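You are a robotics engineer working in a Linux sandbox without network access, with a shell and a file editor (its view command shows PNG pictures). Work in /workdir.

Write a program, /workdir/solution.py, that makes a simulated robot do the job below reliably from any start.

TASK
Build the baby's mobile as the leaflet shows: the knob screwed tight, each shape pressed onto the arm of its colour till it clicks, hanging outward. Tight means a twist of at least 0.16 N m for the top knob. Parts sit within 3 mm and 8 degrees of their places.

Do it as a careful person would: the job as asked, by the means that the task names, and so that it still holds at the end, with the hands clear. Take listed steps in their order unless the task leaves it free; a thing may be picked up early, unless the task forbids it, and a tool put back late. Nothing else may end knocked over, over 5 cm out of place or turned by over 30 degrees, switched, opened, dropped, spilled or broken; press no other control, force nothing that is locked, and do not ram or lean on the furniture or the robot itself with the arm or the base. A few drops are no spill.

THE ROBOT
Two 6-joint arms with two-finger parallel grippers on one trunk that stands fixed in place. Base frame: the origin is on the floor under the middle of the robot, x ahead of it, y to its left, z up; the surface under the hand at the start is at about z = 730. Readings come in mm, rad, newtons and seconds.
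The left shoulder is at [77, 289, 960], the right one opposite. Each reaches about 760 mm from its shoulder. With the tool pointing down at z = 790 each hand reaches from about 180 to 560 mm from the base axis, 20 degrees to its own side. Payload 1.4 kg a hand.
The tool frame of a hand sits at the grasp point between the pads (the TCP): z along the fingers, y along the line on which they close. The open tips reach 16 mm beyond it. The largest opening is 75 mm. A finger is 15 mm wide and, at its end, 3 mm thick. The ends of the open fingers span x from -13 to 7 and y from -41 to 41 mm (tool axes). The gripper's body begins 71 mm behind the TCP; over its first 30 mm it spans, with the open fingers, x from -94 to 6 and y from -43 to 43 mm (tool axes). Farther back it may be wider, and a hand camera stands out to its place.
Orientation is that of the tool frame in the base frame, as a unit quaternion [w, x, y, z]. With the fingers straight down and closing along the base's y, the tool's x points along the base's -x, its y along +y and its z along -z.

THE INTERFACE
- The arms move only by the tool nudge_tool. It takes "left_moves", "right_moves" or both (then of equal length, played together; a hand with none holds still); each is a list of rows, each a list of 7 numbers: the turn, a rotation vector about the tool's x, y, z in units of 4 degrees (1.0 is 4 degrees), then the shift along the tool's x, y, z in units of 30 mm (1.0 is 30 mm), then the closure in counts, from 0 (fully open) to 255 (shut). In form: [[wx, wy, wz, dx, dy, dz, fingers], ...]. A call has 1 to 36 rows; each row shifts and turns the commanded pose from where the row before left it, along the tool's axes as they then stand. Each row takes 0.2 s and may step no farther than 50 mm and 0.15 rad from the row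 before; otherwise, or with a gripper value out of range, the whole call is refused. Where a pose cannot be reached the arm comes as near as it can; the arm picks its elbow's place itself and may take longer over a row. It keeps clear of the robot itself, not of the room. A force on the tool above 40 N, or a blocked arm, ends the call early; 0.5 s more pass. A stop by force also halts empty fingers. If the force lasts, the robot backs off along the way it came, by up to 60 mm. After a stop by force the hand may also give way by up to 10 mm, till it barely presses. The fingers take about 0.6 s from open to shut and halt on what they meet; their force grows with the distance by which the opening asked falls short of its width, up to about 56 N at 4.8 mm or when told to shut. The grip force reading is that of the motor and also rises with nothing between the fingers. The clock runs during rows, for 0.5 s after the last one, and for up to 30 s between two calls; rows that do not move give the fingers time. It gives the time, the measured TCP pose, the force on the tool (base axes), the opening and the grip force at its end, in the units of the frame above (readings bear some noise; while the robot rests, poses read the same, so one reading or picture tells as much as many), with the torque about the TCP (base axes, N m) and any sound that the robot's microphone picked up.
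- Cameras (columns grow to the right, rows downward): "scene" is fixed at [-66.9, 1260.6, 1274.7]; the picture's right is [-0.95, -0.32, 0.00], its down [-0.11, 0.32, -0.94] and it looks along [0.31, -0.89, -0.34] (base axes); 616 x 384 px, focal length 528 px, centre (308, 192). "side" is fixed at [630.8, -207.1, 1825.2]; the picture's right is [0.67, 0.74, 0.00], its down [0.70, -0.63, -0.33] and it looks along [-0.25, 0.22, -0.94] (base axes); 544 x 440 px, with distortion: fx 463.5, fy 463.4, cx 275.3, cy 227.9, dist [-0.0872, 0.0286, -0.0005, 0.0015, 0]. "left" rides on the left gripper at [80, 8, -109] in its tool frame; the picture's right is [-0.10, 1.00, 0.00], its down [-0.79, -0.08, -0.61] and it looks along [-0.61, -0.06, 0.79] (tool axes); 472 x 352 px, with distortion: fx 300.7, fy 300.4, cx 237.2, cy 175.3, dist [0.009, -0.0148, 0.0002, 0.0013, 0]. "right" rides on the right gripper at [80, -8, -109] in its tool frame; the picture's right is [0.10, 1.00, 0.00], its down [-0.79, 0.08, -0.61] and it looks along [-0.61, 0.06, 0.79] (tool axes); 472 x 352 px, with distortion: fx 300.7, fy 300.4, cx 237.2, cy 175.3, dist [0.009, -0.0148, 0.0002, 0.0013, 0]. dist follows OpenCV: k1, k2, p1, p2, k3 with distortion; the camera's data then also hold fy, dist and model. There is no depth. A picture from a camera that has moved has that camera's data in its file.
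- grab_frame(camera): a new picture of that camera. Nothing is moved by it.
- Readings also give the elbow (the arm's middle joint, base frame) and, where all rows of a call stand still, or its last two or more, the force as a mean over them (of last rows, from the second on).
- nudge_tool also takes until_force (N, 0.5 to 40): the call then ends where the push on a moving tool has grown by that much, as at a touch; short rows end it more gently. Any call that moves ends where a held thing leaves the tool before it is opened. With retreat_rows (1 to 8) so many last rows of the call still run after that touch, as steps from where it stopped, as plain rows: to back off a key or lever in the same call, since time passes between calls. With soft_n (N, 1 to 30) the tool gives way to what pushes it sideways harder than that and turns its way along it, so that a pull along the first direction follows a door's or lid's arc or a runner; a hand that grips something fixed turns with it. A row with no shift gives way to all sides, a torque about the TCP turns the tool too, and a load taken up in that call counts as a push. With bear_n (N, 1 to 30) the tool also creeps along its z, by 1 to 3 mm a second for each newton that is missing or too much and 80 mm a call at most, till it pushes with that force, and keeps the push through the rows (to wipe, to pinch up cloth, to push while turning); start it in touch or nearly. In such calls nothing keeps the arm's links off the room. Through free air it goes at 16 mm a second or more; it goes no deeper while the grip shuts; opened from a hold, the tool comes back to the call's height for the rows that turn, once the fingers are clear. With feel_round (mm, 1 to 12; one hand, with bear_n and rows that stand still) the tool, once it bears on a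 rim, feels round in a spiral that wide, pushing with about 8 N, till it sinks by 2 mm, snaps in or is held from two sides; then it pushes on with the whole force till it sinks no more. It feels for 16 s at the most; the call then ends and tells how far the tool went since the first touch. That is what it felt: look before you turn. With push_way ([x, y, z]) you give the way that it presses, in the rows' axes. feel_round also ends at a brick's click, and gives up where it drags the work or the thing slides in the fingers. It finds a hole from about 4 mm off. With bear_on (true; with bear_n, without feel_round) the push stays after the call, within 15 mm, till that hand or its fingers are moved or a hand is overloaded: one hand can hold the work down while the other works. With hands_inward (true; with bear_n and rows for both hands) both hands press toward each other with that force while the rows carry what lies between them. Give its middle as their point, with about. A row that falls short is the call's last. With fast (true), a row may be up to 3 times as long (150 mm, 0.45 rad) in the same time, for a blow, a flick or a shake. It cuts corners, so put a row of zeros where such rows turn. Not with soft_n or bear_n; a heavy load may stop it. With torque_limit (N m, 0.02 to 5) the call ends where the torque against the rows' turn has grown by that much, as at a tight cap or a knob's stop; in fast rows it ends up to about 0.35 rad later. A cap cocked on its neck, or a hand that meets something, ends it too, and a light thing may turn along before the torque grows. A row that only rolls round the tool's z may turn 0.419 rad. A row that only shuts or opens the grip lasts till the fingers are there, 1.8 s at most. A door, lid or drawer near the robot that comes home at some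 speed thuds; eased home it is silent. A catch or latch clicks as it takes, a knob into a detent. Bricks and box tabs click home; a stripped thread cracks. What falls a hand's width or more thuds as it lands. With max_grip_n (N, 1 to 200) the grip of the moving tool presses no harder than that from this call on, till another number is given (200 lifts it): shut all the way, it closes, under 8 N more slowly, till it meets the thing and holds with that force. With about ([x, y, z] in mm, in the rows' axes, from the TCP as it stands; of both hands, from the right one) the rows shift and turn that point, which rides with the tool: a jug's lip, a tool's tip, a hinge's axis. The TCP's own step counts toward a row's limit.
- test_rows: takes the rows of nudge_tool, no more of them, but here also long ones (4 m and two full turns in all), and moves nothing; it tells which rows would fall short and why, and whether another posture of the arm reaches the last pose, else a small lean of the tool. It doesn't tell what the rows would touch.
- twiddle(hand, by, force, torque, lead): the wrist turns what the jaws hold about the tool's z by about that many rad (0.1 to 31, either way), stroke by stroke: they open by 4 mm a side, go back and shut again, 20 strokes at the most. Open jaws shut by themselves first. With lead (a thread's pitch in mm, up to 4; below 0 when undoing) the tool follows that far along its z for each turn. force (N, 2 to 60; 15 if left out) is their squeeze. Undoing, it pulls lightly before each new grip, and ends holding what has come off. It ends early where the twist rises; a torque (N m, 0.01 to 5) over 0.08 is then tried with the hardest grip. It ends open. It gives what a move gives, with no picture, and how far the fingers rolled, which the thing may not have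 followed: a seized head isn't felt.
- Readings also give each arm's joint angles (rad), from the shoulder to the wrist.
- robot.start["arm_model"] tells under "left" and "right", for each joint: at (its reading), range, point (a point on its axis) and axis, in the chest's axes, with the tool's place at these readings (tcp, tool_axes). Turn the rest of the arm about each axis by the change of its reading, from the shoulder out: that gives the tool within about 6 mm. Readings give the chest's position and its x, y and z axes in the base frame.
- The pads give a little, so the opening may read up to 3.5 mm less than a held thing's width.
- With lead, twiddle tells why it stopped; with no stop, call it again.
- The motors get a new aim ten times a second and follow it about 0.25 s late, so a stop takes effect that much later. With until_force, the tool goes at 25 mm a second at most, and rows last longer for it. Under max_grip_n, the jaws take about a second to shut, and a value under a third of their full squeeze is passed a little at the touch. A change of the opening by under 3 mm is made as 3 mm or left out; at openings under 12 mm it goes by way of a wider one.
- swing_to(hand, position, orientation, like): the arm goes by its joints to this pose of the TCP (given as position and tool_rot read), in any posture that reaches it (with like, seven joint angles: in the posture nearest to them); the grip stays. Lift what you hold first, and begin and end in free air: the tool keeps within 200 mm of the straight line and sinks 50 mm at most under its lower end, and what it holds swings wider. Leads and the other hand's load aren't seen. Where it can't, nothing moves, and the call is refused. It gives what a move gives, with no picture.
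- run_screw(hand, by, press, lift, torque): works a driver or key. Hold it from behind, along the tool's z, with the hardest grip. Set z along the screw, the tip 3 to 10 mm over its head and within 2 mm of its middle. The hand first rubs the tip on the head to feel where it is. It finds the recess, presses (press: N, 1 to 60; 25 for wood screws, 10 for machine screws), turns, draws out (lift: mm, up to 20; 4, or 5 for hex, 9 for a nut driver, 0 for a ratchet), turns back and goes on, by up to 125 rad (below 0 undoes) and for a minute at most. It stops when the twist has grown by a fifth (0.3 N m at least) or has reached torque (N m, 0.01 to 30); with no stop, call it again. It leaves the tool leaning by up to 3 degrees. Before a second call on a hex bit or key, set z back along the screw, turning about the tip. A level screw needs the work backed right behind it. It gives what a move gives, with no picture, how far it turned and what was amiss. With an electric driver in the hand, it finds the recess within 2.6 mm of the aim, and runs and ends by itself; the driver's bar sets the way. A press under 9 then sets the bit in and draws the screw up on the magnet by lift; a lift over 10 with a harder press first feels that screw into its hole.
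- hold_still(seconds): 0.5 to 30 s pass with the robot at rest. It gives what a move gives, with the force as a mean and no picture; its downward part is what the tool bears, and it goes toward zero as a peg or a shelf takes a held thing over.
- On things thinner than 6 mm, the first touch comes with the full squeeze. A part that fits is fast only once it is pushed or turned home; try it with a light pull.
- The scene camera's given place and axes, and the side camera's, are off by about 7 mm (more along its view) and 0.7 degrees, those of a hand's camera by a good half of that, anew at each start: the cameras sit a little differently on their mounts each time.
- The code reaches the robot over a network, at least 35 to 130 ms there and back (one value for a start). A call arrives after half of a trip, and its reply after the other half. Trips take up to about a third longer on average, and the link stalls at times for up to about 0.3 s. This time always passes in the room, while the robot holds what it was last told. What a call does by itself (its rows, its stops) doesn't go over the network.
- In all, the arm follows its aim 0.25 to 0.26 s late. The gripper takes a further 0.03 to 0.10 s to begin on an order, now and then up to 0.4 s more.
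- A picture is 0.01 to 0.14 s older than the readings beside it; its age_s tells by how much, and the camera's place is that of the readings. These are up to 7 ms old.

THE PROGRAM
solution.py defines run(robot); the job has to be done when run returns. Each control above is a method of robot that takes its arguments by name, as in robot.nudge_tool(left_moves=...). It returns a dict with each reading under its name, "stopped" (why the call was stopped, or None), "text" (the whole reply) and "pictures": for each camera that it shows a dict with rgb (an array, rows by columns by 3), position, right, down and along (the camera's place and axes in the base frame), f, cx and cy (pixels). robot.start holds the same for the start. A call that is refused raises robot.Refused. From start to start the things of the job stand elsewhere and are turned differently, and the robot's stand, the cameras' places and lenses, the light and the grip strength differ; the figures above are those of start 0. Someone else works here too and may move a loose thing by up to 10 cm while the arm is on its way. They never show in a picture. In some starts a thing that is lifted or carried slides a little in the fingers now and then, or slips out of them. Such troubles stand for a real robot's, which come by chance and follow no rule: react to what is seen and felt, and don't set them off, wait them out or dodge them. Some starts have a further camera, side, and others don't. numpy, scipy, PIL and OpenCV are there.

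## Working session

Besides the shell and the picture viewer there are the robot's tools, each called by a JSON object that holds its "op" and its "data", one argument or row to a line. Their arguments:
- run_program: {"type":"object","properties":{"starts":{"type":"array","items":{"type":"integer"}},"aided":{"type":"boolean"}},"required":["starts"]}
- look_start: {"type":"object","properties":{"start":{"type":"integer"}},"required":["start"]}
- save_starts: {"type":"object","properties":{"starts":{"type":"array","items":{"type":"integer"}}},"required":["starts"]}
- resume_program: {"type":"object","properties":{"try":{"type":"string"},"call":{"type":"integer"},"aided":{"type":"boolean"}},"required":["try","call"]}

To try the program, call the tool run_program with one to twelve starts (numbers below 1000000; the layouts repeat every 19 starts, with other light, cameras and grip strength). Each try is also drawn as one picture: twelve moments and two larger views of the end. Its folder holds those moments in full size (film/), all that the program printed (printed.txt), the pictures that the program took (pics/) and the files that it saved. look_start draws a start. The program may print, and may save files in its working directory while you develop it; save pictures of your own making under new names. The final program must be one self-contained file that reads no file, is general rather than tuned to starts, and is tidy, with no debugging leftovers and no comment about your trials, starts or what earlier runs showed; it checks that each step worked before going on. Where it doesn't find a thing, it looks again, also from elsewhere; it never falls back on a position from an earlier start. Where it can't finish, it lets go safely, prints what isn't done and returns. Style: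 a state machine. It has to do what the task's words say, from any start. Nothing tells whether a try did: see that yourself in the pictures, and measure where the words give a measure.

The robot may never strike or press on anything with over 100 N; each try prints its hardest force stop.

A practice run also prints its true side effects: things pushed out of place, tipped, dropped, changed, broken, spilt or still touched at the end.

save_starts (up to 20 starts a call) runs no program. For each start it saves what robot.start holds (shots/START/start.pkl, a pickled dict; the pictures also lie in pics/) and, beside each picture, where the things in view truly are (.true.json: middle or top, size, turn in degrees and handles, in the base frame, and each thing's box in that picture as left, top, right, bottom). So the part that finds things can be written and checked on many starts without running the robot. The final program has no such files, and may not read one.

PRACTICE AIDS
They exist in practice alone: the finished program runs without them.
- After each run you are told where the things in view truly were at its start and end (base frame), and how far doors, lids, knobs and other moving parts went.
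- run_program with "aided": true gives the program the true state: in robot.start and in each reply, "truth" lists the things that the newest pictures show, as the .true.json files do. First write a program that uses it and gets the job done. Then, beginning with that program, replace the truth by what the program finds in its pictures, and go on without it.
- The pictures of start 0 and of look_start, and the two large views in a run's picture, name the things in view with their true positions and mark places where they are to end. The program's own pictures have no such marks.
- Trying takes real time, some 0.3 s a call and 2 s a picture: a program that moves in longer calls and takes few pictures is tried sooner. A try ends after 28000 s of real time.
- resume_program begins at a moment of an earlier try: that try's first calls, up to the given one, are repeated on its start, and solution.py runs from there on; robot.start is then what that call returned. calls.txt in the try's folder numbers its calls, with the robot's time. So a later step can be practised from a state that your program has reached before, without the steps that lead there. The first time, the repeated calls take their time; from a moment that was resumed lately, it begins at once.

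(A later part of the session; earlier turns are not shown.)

```bash
cd /workdir && python3 - <<'E'
s=open('src/f_plan.py').read()
s=s.replace("def costs(self, side, pose, rise):","def costs(self, side, pose, rise, back=BACK_OFF):").replace("tools @ shift(z=-BACK_OFF))], 0)","tools @ shift(z=-back))], 0)")
s=s.replace("def clear(self, side, pose, rise, k):","def clear(self, side, pose, rise, k, back=BACK_OFF):").replace("tool @ shift(z=-part * BACK_OFF)","tool @ shift(z=-part * back)")
s=s.replace("def transfer(self, start, goals, rise, liking, sides=SIDES):","def transfer(self, start, goals, rise, liking, sides=SIDES, back=BACK_OFF):")
s=s.replace("self.costs(side, goal, rise) + liking","self.costs(side, goal, rise, back) + liking").replace("self.clear(side, goal, rise, k):","self.clear(side, goal, rise, k, back):")
open('src/f_plan.py','w').write(s)
s=open('src/i_job.py').read()
s=s.replace("for seat in seats], rise, liking(name))","for seat in seats], rise, liking(name), back=10 if name == 'knob' else BACK_OFF)")
s=s.replace("for yaw in range(0, 360, 30)], 20","for yaw in range(0, 360, 30)], 12")
open('src/i_job.py','w').write(s)
E
./mk.py -r 018 253 dev/x1.py
```

```text
resume runs/018_start0 253
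```

{"op": "resume_program", "data": {
  "try": "runs/018_start0",
  "call": 253,
  "aided": true
}}

```text
start 0: the program ran to its end; ended at 407 s after 32 calls; force stops 0; side effects: wm knob is still touched; picture: runs/020_start0/film.png
truly, at the start (base frame, mm): weighted foot middle [526.0, -32.0, 760.0], turned 119.0 degrees; mobile mast middle [321.0, 73.0, 749.0], turned 115.0 degrees; hub disc middle [568.0, 287.0, 743.0], turned 164.0 degrees; yellow and blue arm middle [479.0, 359.0, 748.0], turned -92.0 degrees; pink and teal arm middle [354.0, 442.0, 748.0], turned 92.0 degrees; orange and purple arm middle [414.0, 360.0, 748.0], turned 88.0 degrees; top knob middle [543.0, 172.0, 751.0], turned -19.0 degrees; yellow hanging star middle [555.0, -188.0, 745.0], turned -141.0 degrees; blue hanging cloud middle [370.0, -313.0, 799.0], turned -2.0 degrees; pink hanging heart middle [280.0, -216.0, 744.0], turned 178.0 degrees; teal hanging fish middle [500.0, -318.0, 800.0], turned -2.0 degrees; orange hanging sun middle [285.0, -321.0, 745.0], turned -6.0 degrees; purple hanging moon middle [419.0, -409.0, 752.0], turned -92.0 degrees; green project board middle [421.0, 70.0, 782.0], turned -92.0 degrees
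truly, at the end (base frame, mm): weighted foot middle [328.0, 51.0, 760.0], turned 106.0 degrees; mobile mast middle [328.0, 51.0, 856.0], turned -15.0 degrees; hub disc middle [328.0, 51.0, 915.0], turned 105.0 degrees; yellow and blue arm middle [328.0, 51.0, 928.0], turned 165.0 degrees; pink and teal arm middle [327.0, 51.0, 938.0], turned -135.0 degrees; orange and purple arm middle [328.0, 52.0, 948.0], turned -75.0 degrees; top knob middle [327.0, 52.0, 969.0], turned -62.0 degrees; yellow hanging star middle [555.0, -188.0, 745.0], turned -141.0 degrees; blue hanging cloud middle [370.0, -314.0, 799.0], turned -2.0 degrees; pink hanging heart middle [280.0, -216.0, 744.0], turned 178.0 degrees; teal hanging fish middle [500.0, -318.0, 800.0], turned -2.0 degrees; orange hanging sun middle [285.0, -320.0, 745.0], turned 11.0 degrees; purple hanging moon middle [419.0, -409.0, 752.0], turned -92.0 degrees; green project board middle [420.0, 70.0, 782.0], turned -92.0 degrees
calls 285 clock 407 real 62 cpu 4
```

```bash
cd /workdir && ./lg 020 ; grep 'look#' runs/020*/log.txt | cut -c1-200
```

```text
[253 0s] == choose knob real 0
[253 0s] == prepare knob real 0
[253 0s] plan left 0.7012766882034579 29.2 [ 0. 0. 12.] z at pick [ 0.01 -0. -1. ] at goal [ 0. 0. -1.] [332.74 54.28 956.69]
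[253 0s] == pick knob real 1
[259 368s] err [-0.7 0.7 -0.71]
[261 371s] err [0.45 0.31 0.53] [-7.3 2.1 1.3]
[262 371s] before grip [ 0.49 0.11 0.48 -0. 0. 0. ]
[263 373s] gripped 28.3 29.2 [-5.7 1.95 1.58]
[265 374s] lifted 28.3 [ 1. 0. -3.] pinch [-0.27 -0.08 7.92] [-0.32 -0.18 -0.92 0.01 0.01 0. ] [ -2.24 5.31 -13.39 2.47 -8.39 3.54]
[265 374s] == seat knob real 14
[268 387s] rel [ 1.69 -2.06 19.26 -0.31 -0.32 0.31] (([-0.88, -0.47, 0. ]), (0.32301611381265805))
[268 387s] vantage [ 0.37 -0.1 2.05 0.57 0.54 -1.27]
[270 393s] rel [ 1.38 -2.2 19.01 -0.25 -0.17 0.2 ] (([0.17, 0.99, 0. ]), (0.15358077347465063))
[278 400s] align [-0.53 0.27 -0.13] [ 0.34 -0.57 7.94 0.05 0.12 -0.02] (([0.69, 0.73, 0. ]), (0.11956982070072607))
[279 402s] down [-0.7 0.52 5.54 0.05 0.12 0.12] [ 2.6 -4. 1.3]
[280 403s] down [-0.12 -0.88 4.62 -0.01 0.02 -0.13] [ 2.8 -4.2 1.4]
[281 404s] down [-0.04 0.05 2.22 -0.01 0.03 -0.02] [ 2.6 -3.2 1.4]
[282 404s] down [-0.42 0.02 0.53 0.05 0.12 -0.13] [ 3.5 -4.2 1.8]
[283 406s] down [-0.82 0.92 -0.87 0.14 0.07 -0.02] [ 1.7 -4. 2.7]
[284 407s] down [-1.58 -0.11 -1.39 0.09 -0.03 -0.24] [ 2.7 -3. 7.7]
[285 407s] seen [-1.46 0.22 -0.69 0.1 -0.01 -0.23]
[285 407s] foot [-1 0 0]; mast [-1 1 0]; disc [-1 0 0]; knob [-1 1 -1]; yellow/blue arm [-1 1 0]; pink/teal arm [-1 1 0]; orange/purple arm [-2 0 0]; cloud [
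[256 366s] look#256 left 0.1s board:1.00/1 knob:0.89/1
[258 367s] look#258 left 0.1s board:1.00/1 knob:0.90/3
[262 371s] look#262 left 0.1s board:1.00/0 knob:0.90/0
[265 374s] look#265 left 0.1s board:1.00/2 knob:0.85/1
[268 387s] look#268 left 0.4s board:0.99/0 knob:0.74/0 orange:0.95/3 pink:0.93/5 yellow:0.96/3 mast:0.93/0 foot:0.75/0 heart:0.92/0 sun:0.96/4
[270 393s] look#270 right 0.2s orange:0.84/0 pink:0.93/1 yellow:0.86/3 disc:1.00/0 knob:0.96/1 mast:0.85/1
[277 400s] look#277 left 0.4s board:0.99/1 knob:0.77/0 foot:0.80/0 heart:0.96/0 sun:0.95/4 yellow:0.98/1 pink:0.98/21 orange:0.94/1
[278 400s] look#278 right 0.2s yellow:0.86/1 disc:1.00/0 pink:0.91/0 orange:0.76/0 mast:0.68/1 knob:0.92/5
[285 407s] look#285 right 0.3s pink:0.91/4 yellow:0.91/2 orange:0.78/5 disc:1.00/0 mast:0.85/0 knob:1.00/3
```

```bash
cd /workdir && cat > dev/x1.py <<'E'
def tw(j,**k):
    h=j.hand;o=j.cell.take(DEV.twiddle(hand=h.side,**k))
    log('tw',k,'pos',h.pose[:3,3],'q',h.joints,h.force,o[h.side+'_wrist_torque'],h.opening,{x:o[x] for x in o if not x.startswith(('left','right','chest','text','truth','pict'))})
    h.other.look();log([(n,DEV.truth[TRUE[n]]['centre'],DEV.truth[TRUE[n]]['yaw']) for n in ('knob','mast','foot','orange/purple arm') if TRUE[n] in DEV.truth],'est',j.misfit())
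def experiment(j):
    h=j.hand;w=j.world
    log(h.pose[:3,3],h.joints)
    w.add('knob','mast',shift(z=205.3),spread(0.5,1,2,1))
    for k in range(3):
        w.loosen('knob',spread(0.2,2,0.5,1))
        tw(j,by=6.28,lead=1.0,force=15,torque=0.2)
E
./mk.py -r 020 285 dev/x1.py
```

```text
resume runs/020_start0 285
```

{"op": "resume_program", "data": {
  "try": "runs/020_start0",
  "call": 285,
  "aided": true
}}

```text
start 0: the program ran to its end; ended at 414 s after 6 calls; force stops 0; side effects: wm knob is still touched; picture: runs/021_start0/film.png
truly, at the start (base frame, mm): weighted foot middle [526.0, -32.0, 760.0], turned 119.0 degrees; mobile mast middle [321.0, 73.0, 749.0], turned 115.0 degrees; hub disc middle [568.0, 287.0, 743.0], turned 164.0 degrees; yellow and blue arm middle [479.0, 359.0, 748.0], turned -92.0 degrees; pink and teal arm middle [354.0, 442.0, 748.0], turned 92.0 degrees; orange and purple arm middle [414.0, 360.0, 748.0], turned 88.0 degrees; top knob middle [543.0, 172.0, 751.0], turned -19.0 degrees; yellow hanging star middle [555.0, -188.0, 745.0], turned -141.0 degrees; blue hanging cloud middle [370.0, -313.0, 799.0], turned -2.0 degrees; pink hanging heart middle [280.0, -216.0, 744.0], turned 178.0 degrees; teal hanging fish middle [500.0, -318.0, 800.0], turned -2.0 degrees; orange hanging sun middle [285.0, -321.0, 745.0], turned -6.0 degrees; purple hanging moon middle [419.0, -409.0, 752.0], turned -92.0 degrees; green project board middle [421.0, 70.0, 782.0], turned -92.0 degrees
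truly, at the end (base frame, mm): weighted foot middle [328.0, 51.0, 760.0], turned 106.0 degrees; mobile mast middle [329.0, 51.0, 856.0], turned -15.0 degrees; hub disc middle [330.0, 51.0, 915.0], turned 105.0 degrees; yellow and blue arm middle [330.0, 51.0, 928.0], turned 165.0 degrees; pink and teal arm middle [330.0, 51.0, 938.0], turned -135.0 degrees; orange and purple arm middle [330.0, 51.0, 948.0], turned -75.0 degrees; top knob middle [330.0, 51.0, 969.0], turned -63.0 degrees; yellow hanging star middle [555.0, -188.0, 745.0], turned -141.0 degrees; blue hanging cloud middle [370.0, -314.0, 799.0], turned -2.0 degrees; pink hanging heart middle [280.0, -216.0, 744.0], turned 178.0 degrees; teal hanging fish middle [500.0, -318.0, 800.0], turned -2.0 degrees; orange hanging sun middle [285.0, -320.0, 745.0], turned 11.0 degrees; purple hanging moon middle [419.0, -409.0, 752.0], turned -92.0 degrees; green project board middle [421.0, 70.0, 782.0], turned -92.0 degrees
calls 291 clock 414 real 25 cpu 1
```

```bash
cd /workdir && ./lg 021 . 600
```

```text
[285 0s] [332.15 56.36 976.32] [ 0.87 0.29 1.5 1.31 1.55 -1.73]
[286 409s] twiddle fingers rolled: 0.0 | strokes: 0 | stopped: the wrist has no room to roll
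[286 409s] tw {'by': 6.28, 'lead': 1.0, 'force': 15, 'torque': 0.2} pos [333.65 55.98 975.8 ] q [ 0.87 0.29 1.5 1.31 1.55 -1.73] [-1.16 1.44 4.27] [0.03, 0.11, -0.02] 28.9 {'stopped': 'the wrist has no room to roll', 'clock': 408.8, 'fingers rolled': 0.0, 'strokes': 0}
[287 409s] [('knob', [329.0, 52.0, 969.0], -63.0), ('mast', [328.0, 52.0, 856.0], -15.0), ('foot', [328.0, 51.0, 760.0], 106.0), ('orange/purple arm', [329.0, 52.0, 948.0], -75.0)] est [ -0.19 -0.2 -0.55 0.26 0.41 -90.01]
[288 411s] twiddle fingers rolled: 0.0 | strokes: 0 | stopped: the wrist has no room to roll
[288 411s] tw {'by': 6.28, 'lead': 1.0, 'force': 15, 'torque': 0.2} pos [334.04 56.38 975.82] q [ 0.87 0.29 1.5 1.31 1.56 -1.73] [ 0.9 -1.59 7.37] [0.08, 0.18, -0.02] 28.9 {'stopped': 'the wrist has no room to roll', 'clock': 411.1, 'fingers rolled': 0.0, 'strokes': 0}
[289 411s] [('knob', [329.0, 52.0, 969.0], -63.0), ('mast', [329.0, 52.0, 856.0], -15.0), ('foot', [328.0, 51.0, 760.0], 106.0), ('orange/purple arm', [329.0, 52.0, 948.0], -75.0)] est [ -0.18 -0.12 -0.51 -0.12 0.43 -90. ]
[290 414s] twiddle fingers rolled: 0.0 | strokes: 0 | stopped: the wrist has no room to roll
[290 414s] tw {'by': 6.28, 'lead': 1.0, 'force': 15, 'torque': 0.2} pos [334.79 55.36 976.23] q [ 0.87 0.3 1.49 1.32 1.56 -1.73] [-2.33 2.53 1.06] [0.06, 0.01, 0.03] 28.9 {'stopped': 'the wrist has no room to roll', 'clock': 413.6, 'fingers rolled': 0.0, 'strokes': 0}
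[291 414s] [('knob', [330.0, 51.0, 969.0], -63.0), ('mast', [329.0, 51.0, 856.0], -15.0), ('foot', [328.0, 51.0, 760.0], 106.0), ('orange/purple arm', [330.0, 51.0, 948.0], -75.0)] est [ -0.01 0.15 -0.37 -0.52 0.5 -90. ]
[291 414s] foot [0 0 0]; mast [ 0 1 -1]; disc [-1 1 0]; knob [0 1 0]; yellow/blue arm [-1 1 0]; pink/teal arm [-1 1 0]; orange/purple arm [-1 1 0]; cloud [-2 0 0]; fish [-2 0 0]; moon [-3 0 0]; star [-1 -1 0]; heart [-1 1 0]; sun [-2 -1 -1]
```

```bash
cd /workdir && python3 - <<'E'
s=open('dev/x1.py').read()
s=s.replace("""    log(h.pose[:3,3],h.joints)
""","""    h.line(j.tool_over_seat(9),4)
    for k in range(5):
        j.seat_pose=j.seat_pose@spin(UP,30);h.line(j.tool_over_seat(9),12)
    j.align(7)
    for k in range(6):
        h.creep(w.joints_for(h.side,j.tool_over_seat(j.misfit()[2]-2))-h.joints);log('down',j.misfit(),h.force)
        if h.force[2]>4: break
    log(h.pose[:3,3],h.joints)
""")
open('dev/x1.py','w').write(s)
E
./mk.py -r 020 285 dev/x1.py
```

```text
resume runs/020_start0 285
```

{"op": "resume_program", "data": {
  "try": "runs/020_start0",
  "call": 285,
  "aided": true
}}

```text
start 0: the program ran to its end; ended at 505 s after 62 calls; force stops 0; side effects: wm knob is still touched; picture: runs/022_start0/film.png
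truly, at the start (base frame, mm): weighted foot middle [526.0, -32.0, 760.0], turned 119.0 degrees; mobile mast middle [321.0, 73.0, 749.0], turned 115.0 degrees; hub disc middle [568.0, 287.0, 743.0], turned 164.0 degrees; yellow and blue arm middle [479.0, 359.0, 748.0], turned -92.0 degrees; pink and teal arm middle [354.0, 442.0, 748.0], turned 92.0 degrees; orange and purple arm middle [414.0, 360.0, 748.0], turned 88.0 degrees; top knob middle [543.0, 172.0, 751.0], turned -19.0 degrees; yellow hanging star middle [555.0, -188.0, 745.0], turned -141.0 degrees; blue hanging cloud middle [370.0, -313.0, 799.0], turned -2.0 degrees; pink hanging heart middle [280.0, -216.0, 744.0], turned 178.0 degrees; teal hanging fish middle [500.0, -318.0, 800.0], turned -2.0 degrees; orange hanging sun middle [285.0, -321.0, 745.0], turned -6.0 degrees; purple hanging moon middle [419.0, -409.0, 752.0], turned -92.0 degrees; green project board middle [421.0, 70.0, 782.0], turned -92.0 degrees
truly, at the end (base frame, mm): weighted foot middle [329.0, 51.0, 760.0], turned 111.0 degrees; mobile mast middle [328.0, 51.0, 856.0], turned -6.0 degrees; hub disc middle [329.0, 51.0, 915.0], turned 110.0 degrees; yellow and blue arm middle [329.0, 51.0, 928.0], turned 170.0 degrees; pink and teal arm middle [328.0, 51.0, 938.0], turned -130.0 degrees; orange and purple arm middle [328.0, 51.0, 948.0], turned -70.0 degrees; top knob middle [213.0, 30.0, 1063.0], turned 114.0 degrees; yellow hanging star middle [555.0, -188.0, 745.0], turned -141.0 degrees; blue hanging cloud middle [370.0, -314.0, 799.0], turned -2.0 degrees; pink hanging heart middle [280.0, -216.0, 744.0], turned 178.0 degrees; teal hanging fish middle [500.0, -318.0, 800.0], turned -2.0 degrees; orange hanging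 sun middle [285.0, -320.0, 745.0], turned 11.0 degrees; purple hanging moon middle [419.0, -409.0, 752.0], turned -92.0 degrees; green project board middle [420.0, 70.0, 782.0], turned -92.0 degrees
[347 505s] Traceback (most recent call last):
  File "solution.py", line 1850, in run
    if 'experiment' in globals() and RESUME and not EXP_AT: experiment(job)
                                                            ~~~~~~~~~~^^^^^
  File "solution.py", line 1881, in experiment
    h.creep(w.joints_for(h.side,j.tool_over_seat(j.misfit()[2]-2))-h.joints);log('down',j.misfit(),h.force)
    ~~~~~~~^^^^^^^^^^^^^^^^^^^^^^^^^^^^^^^^^^^^^^^^^^^^^^^^^^^^^^^^^^^^^^^^^
  File "solution.py", line 1433, in creep
    raise Setback(f"out of the {self.side} hand's reach")
<run_path>.Setback: out of the left hand's reach

calls 347 clock 505 real 159 cpu 2
```

```bash
cd /workdir && ./lg 022 . 420
```

```text
[305 446s] vantage [ 0.77 -0.04 2.46 0.77 0.28 -1.63]
[307 450s] align [289.5 27.89 68.83] [ 55.21 286.13 -62.58 0.88 3.6 -5.02] (([-0.12, 0.99, 0. ]), (2.726399409635142))
[321 459s] align [289.22 28.39 70.09] [ 54.79 285.65 -62.48 0.92 3.55 -4.89] (([-0.11, 0.99, 0. ]), (3.6018673158874543))
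[329 483s] align [142.38 -77.91 -52.29] [118.21 102.46 63.18 -42.95 38.41 15.23] (([-0.72, -0.69, 0. ]), (1.2673405534893674))
[347 505s] align [ 97.81 22.37 -90.9 ] [ 16.7 105.07 99.53 -41.9 33.72 31.89] (([-0.86, -0.52, 0. ]), (0.5483530665117522))
[347 505s] Traceback (most recent call last):
 File "solution.py", line 1850, in run
 if 'experiment' in globals() and RESUME and not EXP_AT: experiment(job)
 ~~~~~~~~~~^^^^^
 File "solution.py", line 1881, in experiment
 h.creep(w.joints_for(h.side,j.tool_over_seat(j.misfit()[2]-2))-h.joints);log('down',j.misfit(),h.force)
 ~~~~~~~^^^^^^^^^^^^^^^^^^^^^^^^^^^^^^^^^^^^^^^^^^^^^^^^^^^^^^^^^^^^^^^^^
 File "solution.py", line 1433, in creep
 raise Setback(f"out of the {self.side} hand's reach")
<run_path>.Setback: out of the left hand's reach
```

```bash
cd /workdir && cat > dev/t3.py <<'E'
C=pickle.load(open(rundir(sys.argv[1])+'/calls.pkl','rb'));s=sys.argv[4]
for n,name,kw,o in C:
    if int(sys.argv[2])<=n<=int(sys.argv[3]) and name!='grab_frame':
        m=np.array(kw.get(s+'_moves',[[0]*7]))
        print(n,name[:5],len(m),(m[:,:6].sum(0)*[4,4,4,30,30,30]).round(1),o['clock'],o[s+'_position'],np.array(o[s+'_joint angles']).round(2),o[s+'_force'],o['stopped'] or '',[l for l in o['text'].split('\n') if l and not l.startswith(('left','right','clock','chest','truth'))] or '')
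E
dev/r.sh dev/t3.py 022 286 298 left
```

```text
286 nudge 5 [  0.9   0.   -0.    0.3  -3.5 -11.9] 408.3 [326.0, 48.8, 985.9] [ 0.86  0.29  0.    1.46  1.35  1.55 -1.73] [-0.9, -0.4, -4.1]  
287 nudge 11 [ -0.2   0.3 -31.2  -0.6  -0.6  -0.6] 410.3 [325.6, 47.3, 987.8] [ 0.87  0.35  0.    1.38  1.38  1.55 -1.44] [-2.4, 3.0, -1.4]  
288 nudge 12 [ -0.4   0.4 -36.8  -3.3  -0.7   0.8] 411.1 [325.1, 47.3, 987.7] [ 0.87  0.35  0.    1.38  1.38  1.55 -1.42] [-0.8, 0.7, -1.0]  
289 nudge 16 [ -0.7   0.4 -51.3 -16.8  -4.9   3.1] 412.1 [325.1, 47.3, 987.7] [ 0.87  0.35  0.    1.38  1.38  1.55 -1.42] [-0.8, 0.6, -0.9]  
290 nudge 21 [ -0.9  -0.1 -66.2 -40.1 -25.    5.7] 412.9 [325.1, 47.3, 987.7] [ 0.87  0.35  0.    1.38  1.38  1.55 -1.42] [0.0, 0.9, -1.4]  
291 nudge 25 [ -0.6  -0.9 -81.2 -47.  -74.9   5.9] 413.6 [325.1, 47.3, 987.8] [ 0.87  0.35  0.    1.38  1.38  1.55 -1.42] [-0.1, 0.7, -1.6]  
292 nudge 36 [  0.5  -0.6 -61.1   2.9 -81.6   8.7] 421.4 [244.3, 70.2, 979.2] [ 0.93  0.22  0.    1.58  1.31  1.54 -0.32] [2.4, -3.7, 1.4]  
293 nudge 4 [ 0.  -0.1 -5.1  4.1 -5.8  0.8] 422.8 [237.0, 71.6, 978.2] [ 0.93  0.19  0.    1.61  1.3   1.54 -0.22] [3.2, -3.1, 2.0]  
294 nudge 36 [  1.2   0.  -40.5  54.8 -68.5  22. ] 430.5 [148.7, 62.7, 957.1] [1.09 0.02 0.   1.89 1.19 1.54 0.64] [3.0, -3.4, 1.6]  
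295 nudge 19 [  0.6   0.  -20.3  41.6 -15.8  11.5] 434.9 [103.7, 57.8, 947.7] [ 1.21 -0.08  0.    2.04  1.13  1.54  1.12] [2.0, -2.1, 0.1]  
296 nudge 36 [  1.9  -0.4  -2.8 116.  -63.3  51.6] 440.1 [30.1, 21.5, 922.2] [ 1.51 -0.01  0.    2.08  0.99  1.55  1.44] [1.3, 2.3, -1.1]  
297 nudge 27 [  1.4  -0.3  -2.   85.9 -41.1  38. ] 440.9 [30.1, 21.4, 922.2] [ 1.51 -0.01  0.    2.08  0.99  1.55  1.44] [0.8, 2.8, -0.5]  
298 nudge 36 [  -1.4    2.4  -16.9   61.2 -124.4  -32.9] 441.6 [30.1, 21.4, 922.2] [ 1.51 -0.01  0.    2.08  0.99  1.55  1.44] [-0.3, 2.1, 0.2]  
```

```bash
cd /workdir && cat > dev/t9.py <<'E'
C=pickle.load(open(rundir(sys.argv[1])+'/calls.pkl','rb'))
for n,name,kw,o in C:
    if n in eval(sys.argv[2]):
        print(n,[k for k in o],'\n','\n'.join(l for l in o['text'].split('\n') if not l.startswith('truth'))[:1500])
E
dev/r.sh dev/t9.py 022 287,288; grep -c . runs/022*/calls.txt; sed -n 286,290p runs/022*/calls.txt | cut -c1-300; dev/r.sh dev/t9.py 021 286, | tail -8
```

```text
287 ['stopped', 'text', 'clock', 'left_position', 'left_tool_rot', 'left_force', 'left_wrist_torque', 'left_opening', 'left_finger_force', 'left_joint angles', 'left_elbow', 'left hand out of reach, approached as far as the arm can', 'right_position', 'right_tool_rot', 'right_force', 'right_wrist_torque', 'right_opening', 'right_finger_force', 'right_joint angles', 'right_elbow', "left joints allow a turn about the tool's z of", 'chest position', 'chest axes', 'truth'] 
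 clock: 410.3
left_position: [325.6, 47.3, 987.8]
left_tool_rot: [0.02, 0.915, 0.404, -0.006]
left_force: [-2.4, 3.0, -1.4]
left_wrist_torque: [-0.04, -0.01, -0.1]
left_opening: 28.3
left_finger_force: 56.0
left_joint angles: [0.869, 0.349, 0.0, 1.377, 1.379, 1.546, -1.442]
left_elbow: [130.9, 215.9, 1208.0]
left hand out of reach, approached as far as the arm can: row 7 (row 7: the arm would meet the other arm; short by 0.0 mm and 0.052 rad)
right_position: [338.2, -61.2, 1017.6]
right_tool_rot: [-0.439, 0.711, -0.456, -0.307]
right_force: [-0.5, -0.3, -0.1]
right_wrist_torque: [-0.07, 0.02, -0.05]
right_opening: 75.0
right_finger_force: 0.0
right_joint angles: [0.377, -0.096, 0.0, 2.054, 0.572, 0.548, -1.274]
right_elbow: [55.2, -302.0, 1223.0]
left joints allow a turn about the tool's z of: [0.524, 0.0]
chest position: [0.1, 0.2, 960.0]
chest axes: [[1.0, 0.0, 0.0], [0.0, 1.0, 0.0], [0.0, 0.0, 1.0]]
288 ['stopped', 'text', 'clock', 'left_position', 'left_tool_rot', 'left_force', 'left_wrist_torque', 'left_opening', 'left_finger_force', 'left_joint angles', 'left_elbow', 'left hand out of reach, approached as far as the arm can', 'right_position', 'right_tool_rot', 'right_force', 'right_wrist_torque', 'right_opening', 'right_finger_force', 'right_joint angles', 'right_elbow', "left joints allow a turn about the tool's z of", 'chest position', 'chest axes', 'truth'] 
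 clock: 411.1
left_position: [325.1, 47.3, 987.7]
left_tool_rot: [0.021, 0.911, 0.412, -0.006]
left_force: [-0.8, 0.7, -1.0]
left_wrist_torque: [-0.04, 0.02, -0.02]
left_opening: 28.3
left_finger_force: 55.7
left_joint angles: [0.869, 0.349, 0.0, 1.377, 1.377, 1.548, -1.421]
left_elbow: [130.9, 215.9, 1208.0]
left hand out of reach, approached as far as the arm can: row 1 (row 1: the arm would meet the other arm; short by 0.0 mm and 0.052 rad)
right_position: [338.2, -61.2, 1017.6]
right_tool_rot: [-0.439, 0.711, -0.456, -0.306]
right_force: [1.0, -1.1, 0.9]
right_wrist_torque: [-0.04, 0.03, -0.05]
right_opening: 75.0
right_finger_force: 0.0
right_joint angles: [0.377, -0.096, 0.0, 2.054, 0.572, 0.548, -1.274]
right_elbow: [55.2, -302.0, 1223.0]
left joints allow a turn about the tool's z of: [0.524, 0.0]
chest position: [0.1, 0.2, 960.0]
chest axes: [[1.0, 0.0, 0.0], [0.0, 1.0, 0.0], [0.0, 0.0, 1.0]]
347
286 408.3 s nudge_tool
287 410.3 s nudge_tool
288 411.1 s nudge_tool
289 412.1 s nudge_tool
290 412.9 s nudge_tool
right_finger_force: 0.2
right_joint angles: [0.377, -0.096, 0.0, 2.054, 0.572, 0.548, -1.274]
right_elbow: [55.0, -302.0, 1222.9]
chest position: [0.0, 0.2, 960.0]
chest axes: [[1.0, 0.0, 0.0001], [0.0, 1.0, 0.0], [-0.0001, 0.0, 1.0]]
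fingers rolled: 0.0
strokes: 0
stopped: the wrist has no room to roll
```

```bash
cd /workdir && cat > dev/t10.py <<'E'
std={'stopped','text','clock','truth','chest position','chest axes','taken'}|{f'{s}_{k}' for s in SIDES for k in ('position','tool_rot','force','wrist_torque','opening','finger_force','joint angles','elbow','mean force')}
import collections
for r in sorted(glob.glob('runs/0*/calls.pkl')):
    c=collections.Counter(k for n,name,kw,o in pickle.load(open(r,'rb')) for k in o if k not in std)
    if c: print(r[5:8],dict(c))
def rd(o,s):
    w,x,y,z=o[s+'_tool_rot'];return arm_joints(s,frame(o[s+'_position'],Rotation.from_quat([x,y,z,w]).as_matrix()))
for r in ('017','018','020','022'):
  best=[]
  for n,name,kw,o in pickle.load(open(rundir(r)+'/calls.pkl','rb')):
    if 'left_position' not in o or (r=='022' and n>291): continue
    P={s:carried(tool_pose(s,rd(o,s)),gripper_model(round(o[s+'_opening'])).shell) for s in SIDES}
    cam={s:carried(tool_pose(s,rd(o,s)),np.array([66,0,-114.])) for s in SIDES}
    T=inverse(tool_pose('left',rd(o,'left')))
    d=min(gripper_distance(carried(T,P['right']),o['left_opening']).min(),gripper_distance(carried(T,cam['right'][None]),o['left_opening']).min()-24)
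    best.append((round(float(d),1),n))
  print(r,sorted(best)[:6])
E
dev/r.sh dev/t10.py
```

```text
008 {"left joints allow a turn about the tool's z of": 9, "right joints allow a turn about the tool's z of": 9}
008 {"left joints allow a turn about the tool's z of": 9, "right joints allow a turn about the tool's z of": 9}
008 {"left joints allow a turn about the tool's z of": 9, "right joints allow a turn about the tool's z of": 9}
010 {"left joints allow a turn about the tool's z of": 21, "right joints allow a turn about the tool's z of": 28}
011 {"left joints allow a turn about the tool's z of": 31, "right joints allow a turn about the tool's z of": 26}
012 {"left joints allow a turn about the tool's z of": 17, "right joints allow a turn about the tool's z of": 3}
014 {"left joints allow a turn about the tool's z of": 60, "right joints allow a turn about the tool's z of": 4}
015 {"left joints allow a turn about the tool's z of": 27}
016 {"right joints allow a turn about the tool's z of": 22, "left joints allow a turn about the tool's z of": 36}
017 {"left joints allow a turn about the tool's z of": 127, "right joints allow a turn about the tool's z of": 3}
018 {"left joints allow a turn about the tool's z of": 111, "right joints allow a turn about the tool's z of": 8}
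020 {"left joints allow a turn about the tool's z of": 21, "right joints allow a turn about the tool's z of": 2}
021 {'fingers rolled': 3, 'strokes': 3}
022 {"left joints allow a turn about the tool's z of": 53, 'left hand out of reach, approached as far as the arm can': 42, "right joints allow a turn about the tool's z of": 1}
017 [(-9.4, 171), (-9.4, 172), (-9.4, 202), (-9.3, 151), (-9.3, 152), (-9.3, 170)]
018 [(-10.0, 124), (-9.6, 123), (-9.4, 122), (-9.3, 125), (-9.1, 121), (-9.1, 126)]
020 [(22.0, 254), (26.1, 282), (26.2, 283), (26.3, 275), (26.5, 281), (26.7, 274)]
022 [(14.7, 287), (15.3, 288), (15.3, 289), (15.3, 290), (15.4, 291), (28.3, 286)]
```

```bash
cd /workdir && python3 - <<'E'
s=open('src/g_move.py').read()
s=s.replace('''            if reply["stopped"]:
                self.command = self.cell.read_pose(self.side)
                raise Setback(f"the {self.side} hand was stopped: {reply['stopped']}")
''','''            trouble = reply["stopped"] or next((reply[key] for key in reply if "out of reach" in key), None)
            if trouble:
                self.command = self.cell.read_pose(self.side)
                raise Setback(f"the {self.side} hand was stopped: {trouble}")
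''')
s=s.replace('''    def aim(self''','''    def resync(self):
        """After a call that has moved the command by an unknown amount, sets it anew to where the hand is."""
        self.command = tool_pose(self.side, self.joints + self.droop)
        x, y, z, w = Rotation.from_matrix(self.command[:3, :3]).as_quat().tolist()
        self.cell.take(self.cell.robot.swing_to(hand=self.side, position=self.command[:3, 3].tolist(), orientation=[w, x, y, z],
                                                like=self.cell.reply[self.side + "_joint angles"]))

    def aim(self''')
open('src/g_move.py','w').write(s)
s=open('dev/wrap.py').read()
s=s.replace("""            if name!='grab_frame' and any(extra)""","""            extra+=[f'{k}: {o[k]}' for k in o if k.startswith(('left ','right ')) and 'allow a turn' not in k]
            if name!='grab_frame' and any(extra)""")
open('dev/wrap.py','w').write(s)
E
cat > dev/x1.py <<'E'
def tw(j,**k):
    h=j.hand;o=j.cell.take(DEV.twiddle(hand=h.side,**k))
    log('tw',k,'pos',h.pose[:3,3],'q',h.joints,h.force,o[h.side+'_wrist_torque'],h.opening)
    j.world.loosen('knob',spread(0.2,2,0.5,1));j.world.loosen('mast',WOBBLE)
    h.other.look();log([(n,DEV.truth[TRUE[n]]['centre'],DEV.truth[TRUE[n]]['yaw']) for n in ('knob','mast','foot','orange/purple arm') if TRUE[n] in DEV.truth],'est',j.misfit())
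def experiment(j):
    h=j.hand;w=j.world;o=h.other
    o.line(o.pose@shift(z=-110));o.look()
    log('off',(arm_joints('right',o.command)-o.joints)*1000,o.droop*1000)
    o.resync()
    log('off',(arm_joints('right',o.command)-o.joints)*1000)
    o.line(o.pose@shift(z=-20));log('off',(arm_joints('right',o.command)-o.joints)*1000,o.heading)
    o.line(o.pose@shift(z=20));log('off',(arm_joints('right',o.command)-o.joints)*1000,o.heading)
    h.line(j.tool_over_seat(9),4)
    for k in range(5):
        j.seat_pose=j.seat_pose@spin(UP,30);h.line(j.tool_over_seat(9),12)
    j.align(7)
    for k in range(6):
        h.creep(w.joints_for(h.side,j.tool_over_seat(j.misfit()[2]-2))-h.joints);log('down',j.misfit(),h.force)
        if h.force[2]>4: break
    log(h.pose[:3,3],h.joints)
    w.add('knob','mast',shift(z=205.3),spread(0.5,1,2,1))
    for k in range(3):
        tw(j,by=6.28,lead=1.0,force=15,torque=0.2)
E
./mk.py -r 020 285 dev/x1.py
```

```text
resume runs/020_start0 285
```

{"op": "resume_program", "data": {
  "try": "runs/020_start0",
  "call": 285,
  "aided": true
}}

```text
start 0: the program ran to its end; ended at 410 s after 3 calls; force stops 0; side effects: wm knob is still touched; picture: runs/023_start0/film.png
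truly, at the start (base frame, mm): weighted foot middle [526.0, -32.0, 760.0], turned 119.0 degrees; mobile mast middle [321.0, 73.0, 749.0], turned 115.0 degrees; hub disc middle [568.0, 287.0, 743.0], turned 164.0 degrees; yellow and blue arm middle [479.0, 359.0, 748.0], turned -92.0 degrees; pink and teal arm middle [354.0, 442.0, 748.0], turned 92.0 degrees; orange and purple arm middle [414.0, 360.0, 748.0], turned 88.0 degrees; top knob middle [543.0, 172.0, 751.0], turned -19.0 degrees; yellow hanging star middle [555.0, -188.0, 745.0], turned -141.0 degrees; blue hanging cloud middle [370.0, -313.0, 799.0], turned -2.0 degrees; pink hanging heart middle [280.0, -216.0, 744.0], turned 178.0 degrees; teal hanging fish middle [500.0, -318.0, 800.0], turned -2.0 degrees; orange hanging sun middle [285.0, -321.0, 745.0], turned -6.0 degrees; purple hanging moon middle [419.0, -409.0, 752.0], turned -92.0 degrees; green project board middle [421.0, 70.0, 782.0], turned -92.0 degrees
truly, at the end (base frame, mm): weighted foot middle [328.0, 51.0, 760.0], turned 106.0 degrees; mobile mast middle [328.0, 51.0, 856.0], turned -15.0 degrees; hub disc middle [328.0, 51.0, 915.0], turned 105.0 degrees; yellow and blue arm middle [328.0, 52.0, 928.0], turned 165.0 degrees; pink and teal arm middle [328.0, 52.0, 938.0], turned -135.0 degrees; orange and purple arm middle [328.0, 52.0, 948.0], turned -75.0 degrees; top knob middle [327.0, 52.0, 969.0], turned -62.0 degrees; yellow hanging star middle [555.0, -188.0, 745.0], turned -141.0 degrees; blue hanging cloud middle [370.0, -314.0, 799.0], turned -2.0 degrees; pink hanging heart middle [280.0, -216.0, 744.0], turned 178.0 degrees; teal hanging fish middle [500.0, -318.0, 800.0], turned -2.0 degrees; orange hanging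 sun middle [285.0, -320.0, 745.0], turned 11.0 degrees; purple hanging moon middle [419.0, -409.0, 752.0], turned -92.0 degrees; green project board middle [421.0, 70.0, 782.0], turned -92.0 degrees
[288 410s] Traceback (most recent call last):
  File "solution.py", line 1859, in run
    if 'experiment' in globals() and RESUME and not EXP_AT: experiment(job)
                                                            ~~~~~~~~~~^^^^^
  File "solution.py", line 1890, in experiment
    o.line(o.pose@shift(z=-20));log('off',(arm_joints('right',o.command)-o.joints)*1000,o.heading)
    ~~~~~~^^^^^^^^^^^^^^^^^^^^^
  File "solution.py", line 1424, in line
    raise Setback(f"out of the {self.side} hand's reach")
<run_path>.Setback: out of the right hand's reach

calls 288 clock 410 real 14 cpu 0
```

```bash
cd /workdir && ./lg 023 . 420
```

```text
[287 410s] off [ -9.19 13.86 -17.54 36.41 1.52 -35.31] [ -5.43 5.64 -9.6 13.28 3.98 -13.57]
[288 410s] off [-0.94 -5.37 5.2 -2.6 4.47 -1.61]
[288 410s] Traceback (most recent call last):
 File "solution.py", line 1859, in run
 if 'experiment' in globals() and RESUME and not EXP_AT: experiment(job)
 ~~~~~~~~~~^^^^^
 File "solution.py", line 1890, in experiment
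 o.line(o.pose@shift(z=-20));log('off',(arm_joints('right',o.command)-o.joints)*1000,o.heading)
 ~~~~~~^^^^^^^^^^^^^^^^^^^^^
 File "solution.py", line 1424, in line
 raise Setback(f"out of the {self.side} hand's reach")
<run_path>.Setback: out of the right hand's reach
```

```bash
cd /workdir && python3 - <<'E'
s=open('dev/x1.py').read()
a=s.index("    o.line(o.pose@shift(z=-110))");b=s.index("    h.line(j.tool_over_seat(9),4)")
s=s[:a]+"""    p=w.pose('knob')[:3,3];o.travel(o.vantage(p,(300,400),unit([-0.3,-1,0.3]),40,(),('knob','mast',*ARMS)));o.look()
    log('off',(arm_joints('right',o.command)-o.joints)*1000,o.droop*1000,o.joints)
    o.command=o.command@shift(x=10);o.play([o.command@shift(x=-10)]);log('spoilt',(arm_joints('right',o.command)-o.joints)*1000)
    o.resync()
    log('off',(arm_joints('right',o.command)-o.joints)*1000)
    o.line(shift(z=-20)@o.pose);log('off',(arm_joints('right',o.command)-o.joints)*1000,o.heading)
    o.line(shift(z=20)@o.pose);log('off',(arm_joints('right',o.command)-o.joints)*1000,o.heading)
"""+s[b:]
open('dev/x1.py','w').write(s)
E
./mk.py -r 020 285 dev/x1.py
```

```text
resume runs/020_start0 285
```

{"op": "resume_program", "data": {
  "try": "runs/020_start0",
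  "call": 285,
  "aided": true
}}

```text
start 0: the program ran to its end; ended at 535 s after 38 calls; force stops 0; side effects: wm knob is still touched; picture: runs/024_start0/film.png
truly, at the start (base frame, mm): weighted foot middle [526.0, -32.0, 760.0], turned 119.0 degrees; mobile mast middle [321.0, 73.0, 749.0], turned 115.0 degrees; hub disc middle [568.0, 287.0, 743.0], turned 164.0 degrees; yellow and blue arm middle [479.0, 359.0, 748.0], turned -92.0 degrees; pink and teal arm middle [354.0, 442.0, 748.0], turned 92.0 degrees; orange and purple arm middle [414.0, 360.0, 748.0], turned 88.0 degrees; top knob middle [543.0, 172.0, 751.0], turned -19.0 degrees; yellow hanging star middle [555.0, -188.0, 745.0], turned -141.0 degrees; blue hanging cloud middle [370.0, -313.0, 799.0], turned -2.0 degrees; pink hanging heart middle [280.0, -216.0, 744.0], turned 178.0 degrees; teal hanging fish middle [500.0, -318.0, 800.0], turned -2.0 degrees; orange hanging sun middle [285.0, -321.0, 745.0], turned -6.0 degrees; purple hanging moon middle [419.0, -409.0, 752.0], turned -92.0 degrees; green project board middle [421.0, 70.0, 782.0], turned -92.0 degrees
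truly, at the end (base frame, mm): weighted foot middle [328.0, 51.0, 760.0], turned 125.0 degrees; mobile mast middle [329.0, 48.0, 856.0], turned 5.0 degrees; hub disc middle [330.0, 46.0, 915.0], turned 124.0 degrees; yellow and blue arm middle [330.0, 46.0, 928.0], turned -176.0 degrees; pink and teal arm middle [330.0, 46.0, 938.0], turned -117.0 degrees; orange and purple arm middle [330.0, 45.0, 948.0], turned -56.0 degrees; top knob middle [331.0, 44.0, 969.0], turned -116.0 degrees; yellow hanging star middle [555.0, -188.0, 745.0], turned -141.0 degrees; blue hanging cloud middle [370.0, -314.0, 799.0], turned -2.0 degrees; pink hanging heart middle [280.0, -216.0, 744.0], turned 178.0 degrees; teal hanging fish middle [500.0, -318.0, 800.0], turned -2.0 degrees; orange hanging sun middle [285.0, -320.0, 745.0], turned 11.0 degrees; purple hanging moon middle [419.0, -409.0, 752.0], turned -92.0 degrees; green project board middle [421.0, 70.0, 782.0], turned -92.0 degrees
calls 323 clock 534 real 294 cpu 4
```

```bash
cd /workdir && ./lg 024 . 420
```

```text
[287 409s] off [-0.92 -6.7 -0.81 9.8 13.92 7.65] [-2.1 -1.44 -1.23 -0.03 2.18 -1.69] [ 0.47 -0.33 2.02 0.71 0.93 -0.4 ]
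[288 411s] spoilt [-10.69 -23.44 41.15 -8.18 2.26 -2.93]
[289 411s] off [ 1.96 -1.65 0.97 -1.37 2.5 0.1 ]
[290 413s] off [ 2.03 -0.5 0.1 -11.66 9.03 7. ] [ 1. -1. 1. -1. 1. 1.]
[291 414s] off [ 0.31 -0.39 0.5 4.62 9.84 8.13] [-1. 1. -1. 1. 1. 1.]
[302 432s] vantage [ 0.48 -0.14 2.49 -0.45 0.55 -0.51]
[304 436s] align [ 0.16 -0.46 0.19] [ 1.17 -1.22 7.62 0.16 -0.03 -0.24] (([-0.17, 0.99, 0. ]), (0.7035705551601179))
[310 440s] align [ 1.48 -0.12 -0.09] [ 1.3 0.01 6.68 0.23 -0.12 -0.27] (([-0.17, 0.99, 0. ]), (0.6892338748281334))
[314 443s] align [ 0.06 0.42 -0.24] [-0.4 0.46 7.86 -0.1 0.26 -0.49] (([0.52, 0.86, 0. ]), (0.21031503927516917))
[315 444s] down [ 0.87 -0.22 6.58 0.09 0.1 -0.26] [-4.5 4.3 -2.7]
[316 445s] down [-0.56 0.43 4.97 0.16 -0.04 -0.26] [-1.5 2.3 0.2]
[317 446s] down [ 0.18 0.36 4.77 0.12 -0.15 0.31] [ 3.3 -3.9 5.2]
[317 446s] [331.11 53.99 981.32] [0.69 0.49 1.2 1.44 1.57 0.72]
[318 479s] twiddle fingers rolled: 3.578 | strokes: 5 | stopped: the arm has no room for the strokes
[318 479s] tw {'by': 6.28, 'lead': 1.0, 'force': 15, 'torque': 0.2} pos [332.31 52.67 972.98] q [ 0.88 0.27 1.53 1.32 1.57 -1.98] [ 2.9 -4.6 2.3] [0.0, 0.02, 0.07] 29.0
[319 479s] [('knob', [328.0, 49.0, 969.0], -111.0), ('mast', [328.0, 50.0, 856.0], 2.0), ('foot', [327.0, 51.0, 760.0], 125.0), ('orange/purple arm', [328.0, 49.0, 948.0], -60.0)] est [ -0.25 -1.33 0.18 0.02 -0.97 120.01]
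[320 506s] twiddle fingers rolled: 0.209 | strokes: 3 | stopped: the arm has no room for the strokes
[320 506s] tw {'by': 6.28, 'lead': 1.0, 'force': 15, 'torque': 0.2} pos [337.27 50.35 970.93] q [ 0.87 0.31 1.5 1.32 1.56 -1.9 ] [ 2.5 -3.8 0.9] [0.05, -0.03, 0.07] 28.7
[321 506s] [('knob', [331.0, 46.0, 969.0], -116.0), ('mast', [329.0, 48.0, 856.0], 5.0), ('foot', [327.0, 51.0, 760.0], 125.0), ('orange/purple arm', [331.0, 46.0, 948.0], -57.0)] est [ -0.32 -1.08 0.02 -0.42 -0.02 120.01]
[322 534s] twiddle fingers rolled: 0.052 | strokes: 3 | stopped: the arm has no room for the strokes
[322 534s] tw {'by': 6.28, 'lead': 1.0, 'force': 15, 'torque': 0.2} pos [336.87 49.08 968.92] q [ 0.87 0.28 1.54 1.29 1.56 -2.03] [ 1.5 -1.4 -0.2] [-0.05, -0.03, 0.05] 29.1
[323 534s] [('knob', [331.0, 44.0, 969.0], -116.0), ('mast', [329.0, 48.0, 856.0], 5.0), ('foot', [328.0, 51.0, 760.0], 125.0), ('orange/purple arm', [330.0, 45.0, 948.0], -56.0)] est [ -0.38 -1.08 -0.05 -0.69 0.06 120.01]
[323 534s] foot [0 1 0]; mast [0 0 0]; disc [0 0 0]; knob [1 0 0]; yellow/blue arm [1 0 0]; pink/teal arm [1 0 0]; orange/purple arm [1 0 0]; cloud [-2 0 0]; fish [-2 0 0]; moon [-3 0 0]; star [ 0 -1 0]; heart [-1 1 0]; sun [-2 -1 -1]
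```

```bash
cd /workdir && ls runs/024*/film; dev/r.sh dev/show.py 024 3 1.4 "313,314,319,321,323" None raw; dev/r.sh dev/t9.py 024 318, 
```

```text
00_407s.png
01_407s.png
02_428s.png
03_428s.png
04_479s.png
05_479s.png
06_506s.png
07_506s.png
08_535s.png
09_535s.png
10_535s.png
11_535s.png
318 ['stopped', 'text', 'clock', 'left_position', 'left_tool_rot', 'left_force', 'left_wrist_torque', 'left_opening', 'left_finger_force', 'left_joint angles', 'left_elbow', 'right_position', 'right_tool_rot', 'right_force', 'right_wrist_torque', 'right_opening', 'right_finger_force', 'right_joint angles', 'right_elbow', 'chest position', 'chest axes', 'fingers rolled', 'strokes', 'truth'] 
 clock: 479.3
left_position: [325.0, 44.8, 975.8]
left_tool_rot: [0.009, 0.99, 0.144, 0.005]
left_force: [2.9, -4.6, 2.3]
left_wrist_torque: [0.0, 0.02, 0.07]
left_opening: 29.0
left_finger_force: 13.2
left_joint angles: [0.876, 0.272, 0.0, 1.532, 1.316, 1.569, -1.977]
left_elbow: [118.0, 229.8, 1213.9]
right_position: [317.4, -20.2, 997.7]
right_tool_rot: [-0.518, 0.59, -0.485, -0.384]
right_force: [-0.3, -0.8, -0.1]
right_wrist_torque: [0.0, 0.03, -0.08]
right_opening: 75.0
right_finger_force: 0.1
right_joint angles: [0.478, -0.141, 0.0, 2.494, -0.456, 0.552, -0.525]
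right_elbow: [45.1, -308.0, 1221.1]
chest position: [0.1, 0.2, 960.0]
chest axes: [[1.0, 0.0, 0.0], [0.0, 1.0, 0.0], [0.0, 0.0, 1.0]]
fingers rolled: 3.578
strokes: 5
stopped: the arm has no room for the strokes
```

View /workdir/runs/024_start0/film.png

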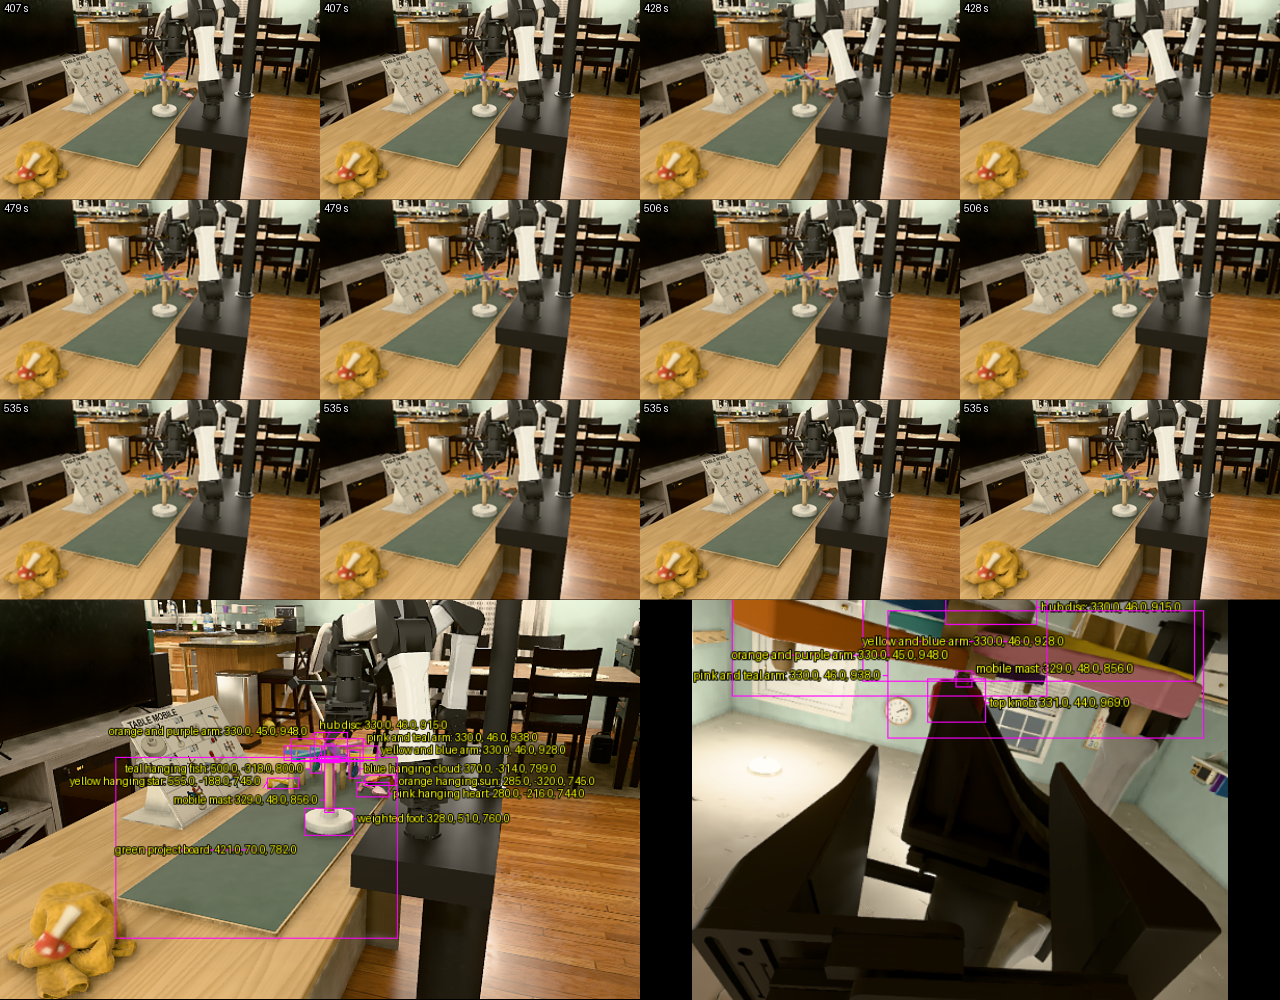

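```bash
cd /workdir && python3 - <<'E'
s=open('dev/x1.py').read()
a=s.index("    log('off',(arm_joints('right',o.command)-o.joints)*1000,o.droop");b=s.index("    h.line(j.tool_over_seat(9),4)")
s=s[:a]+"    j.observe=lambda *a:o.look()\n"+s[b:]
s=s.replace("if h.force[2]>4: break","if h.force[2]>4 and j.misfit()[2]<2: break").replace("    for k in range(3):\n        tw","    del j.observe\n    for k in range(2):\n        tw")
open('dev/x1.py','w').write(s)
E
./mk.py -r 020 285 dev/x1.py
```

```text
resume runs/020_start0 285
```

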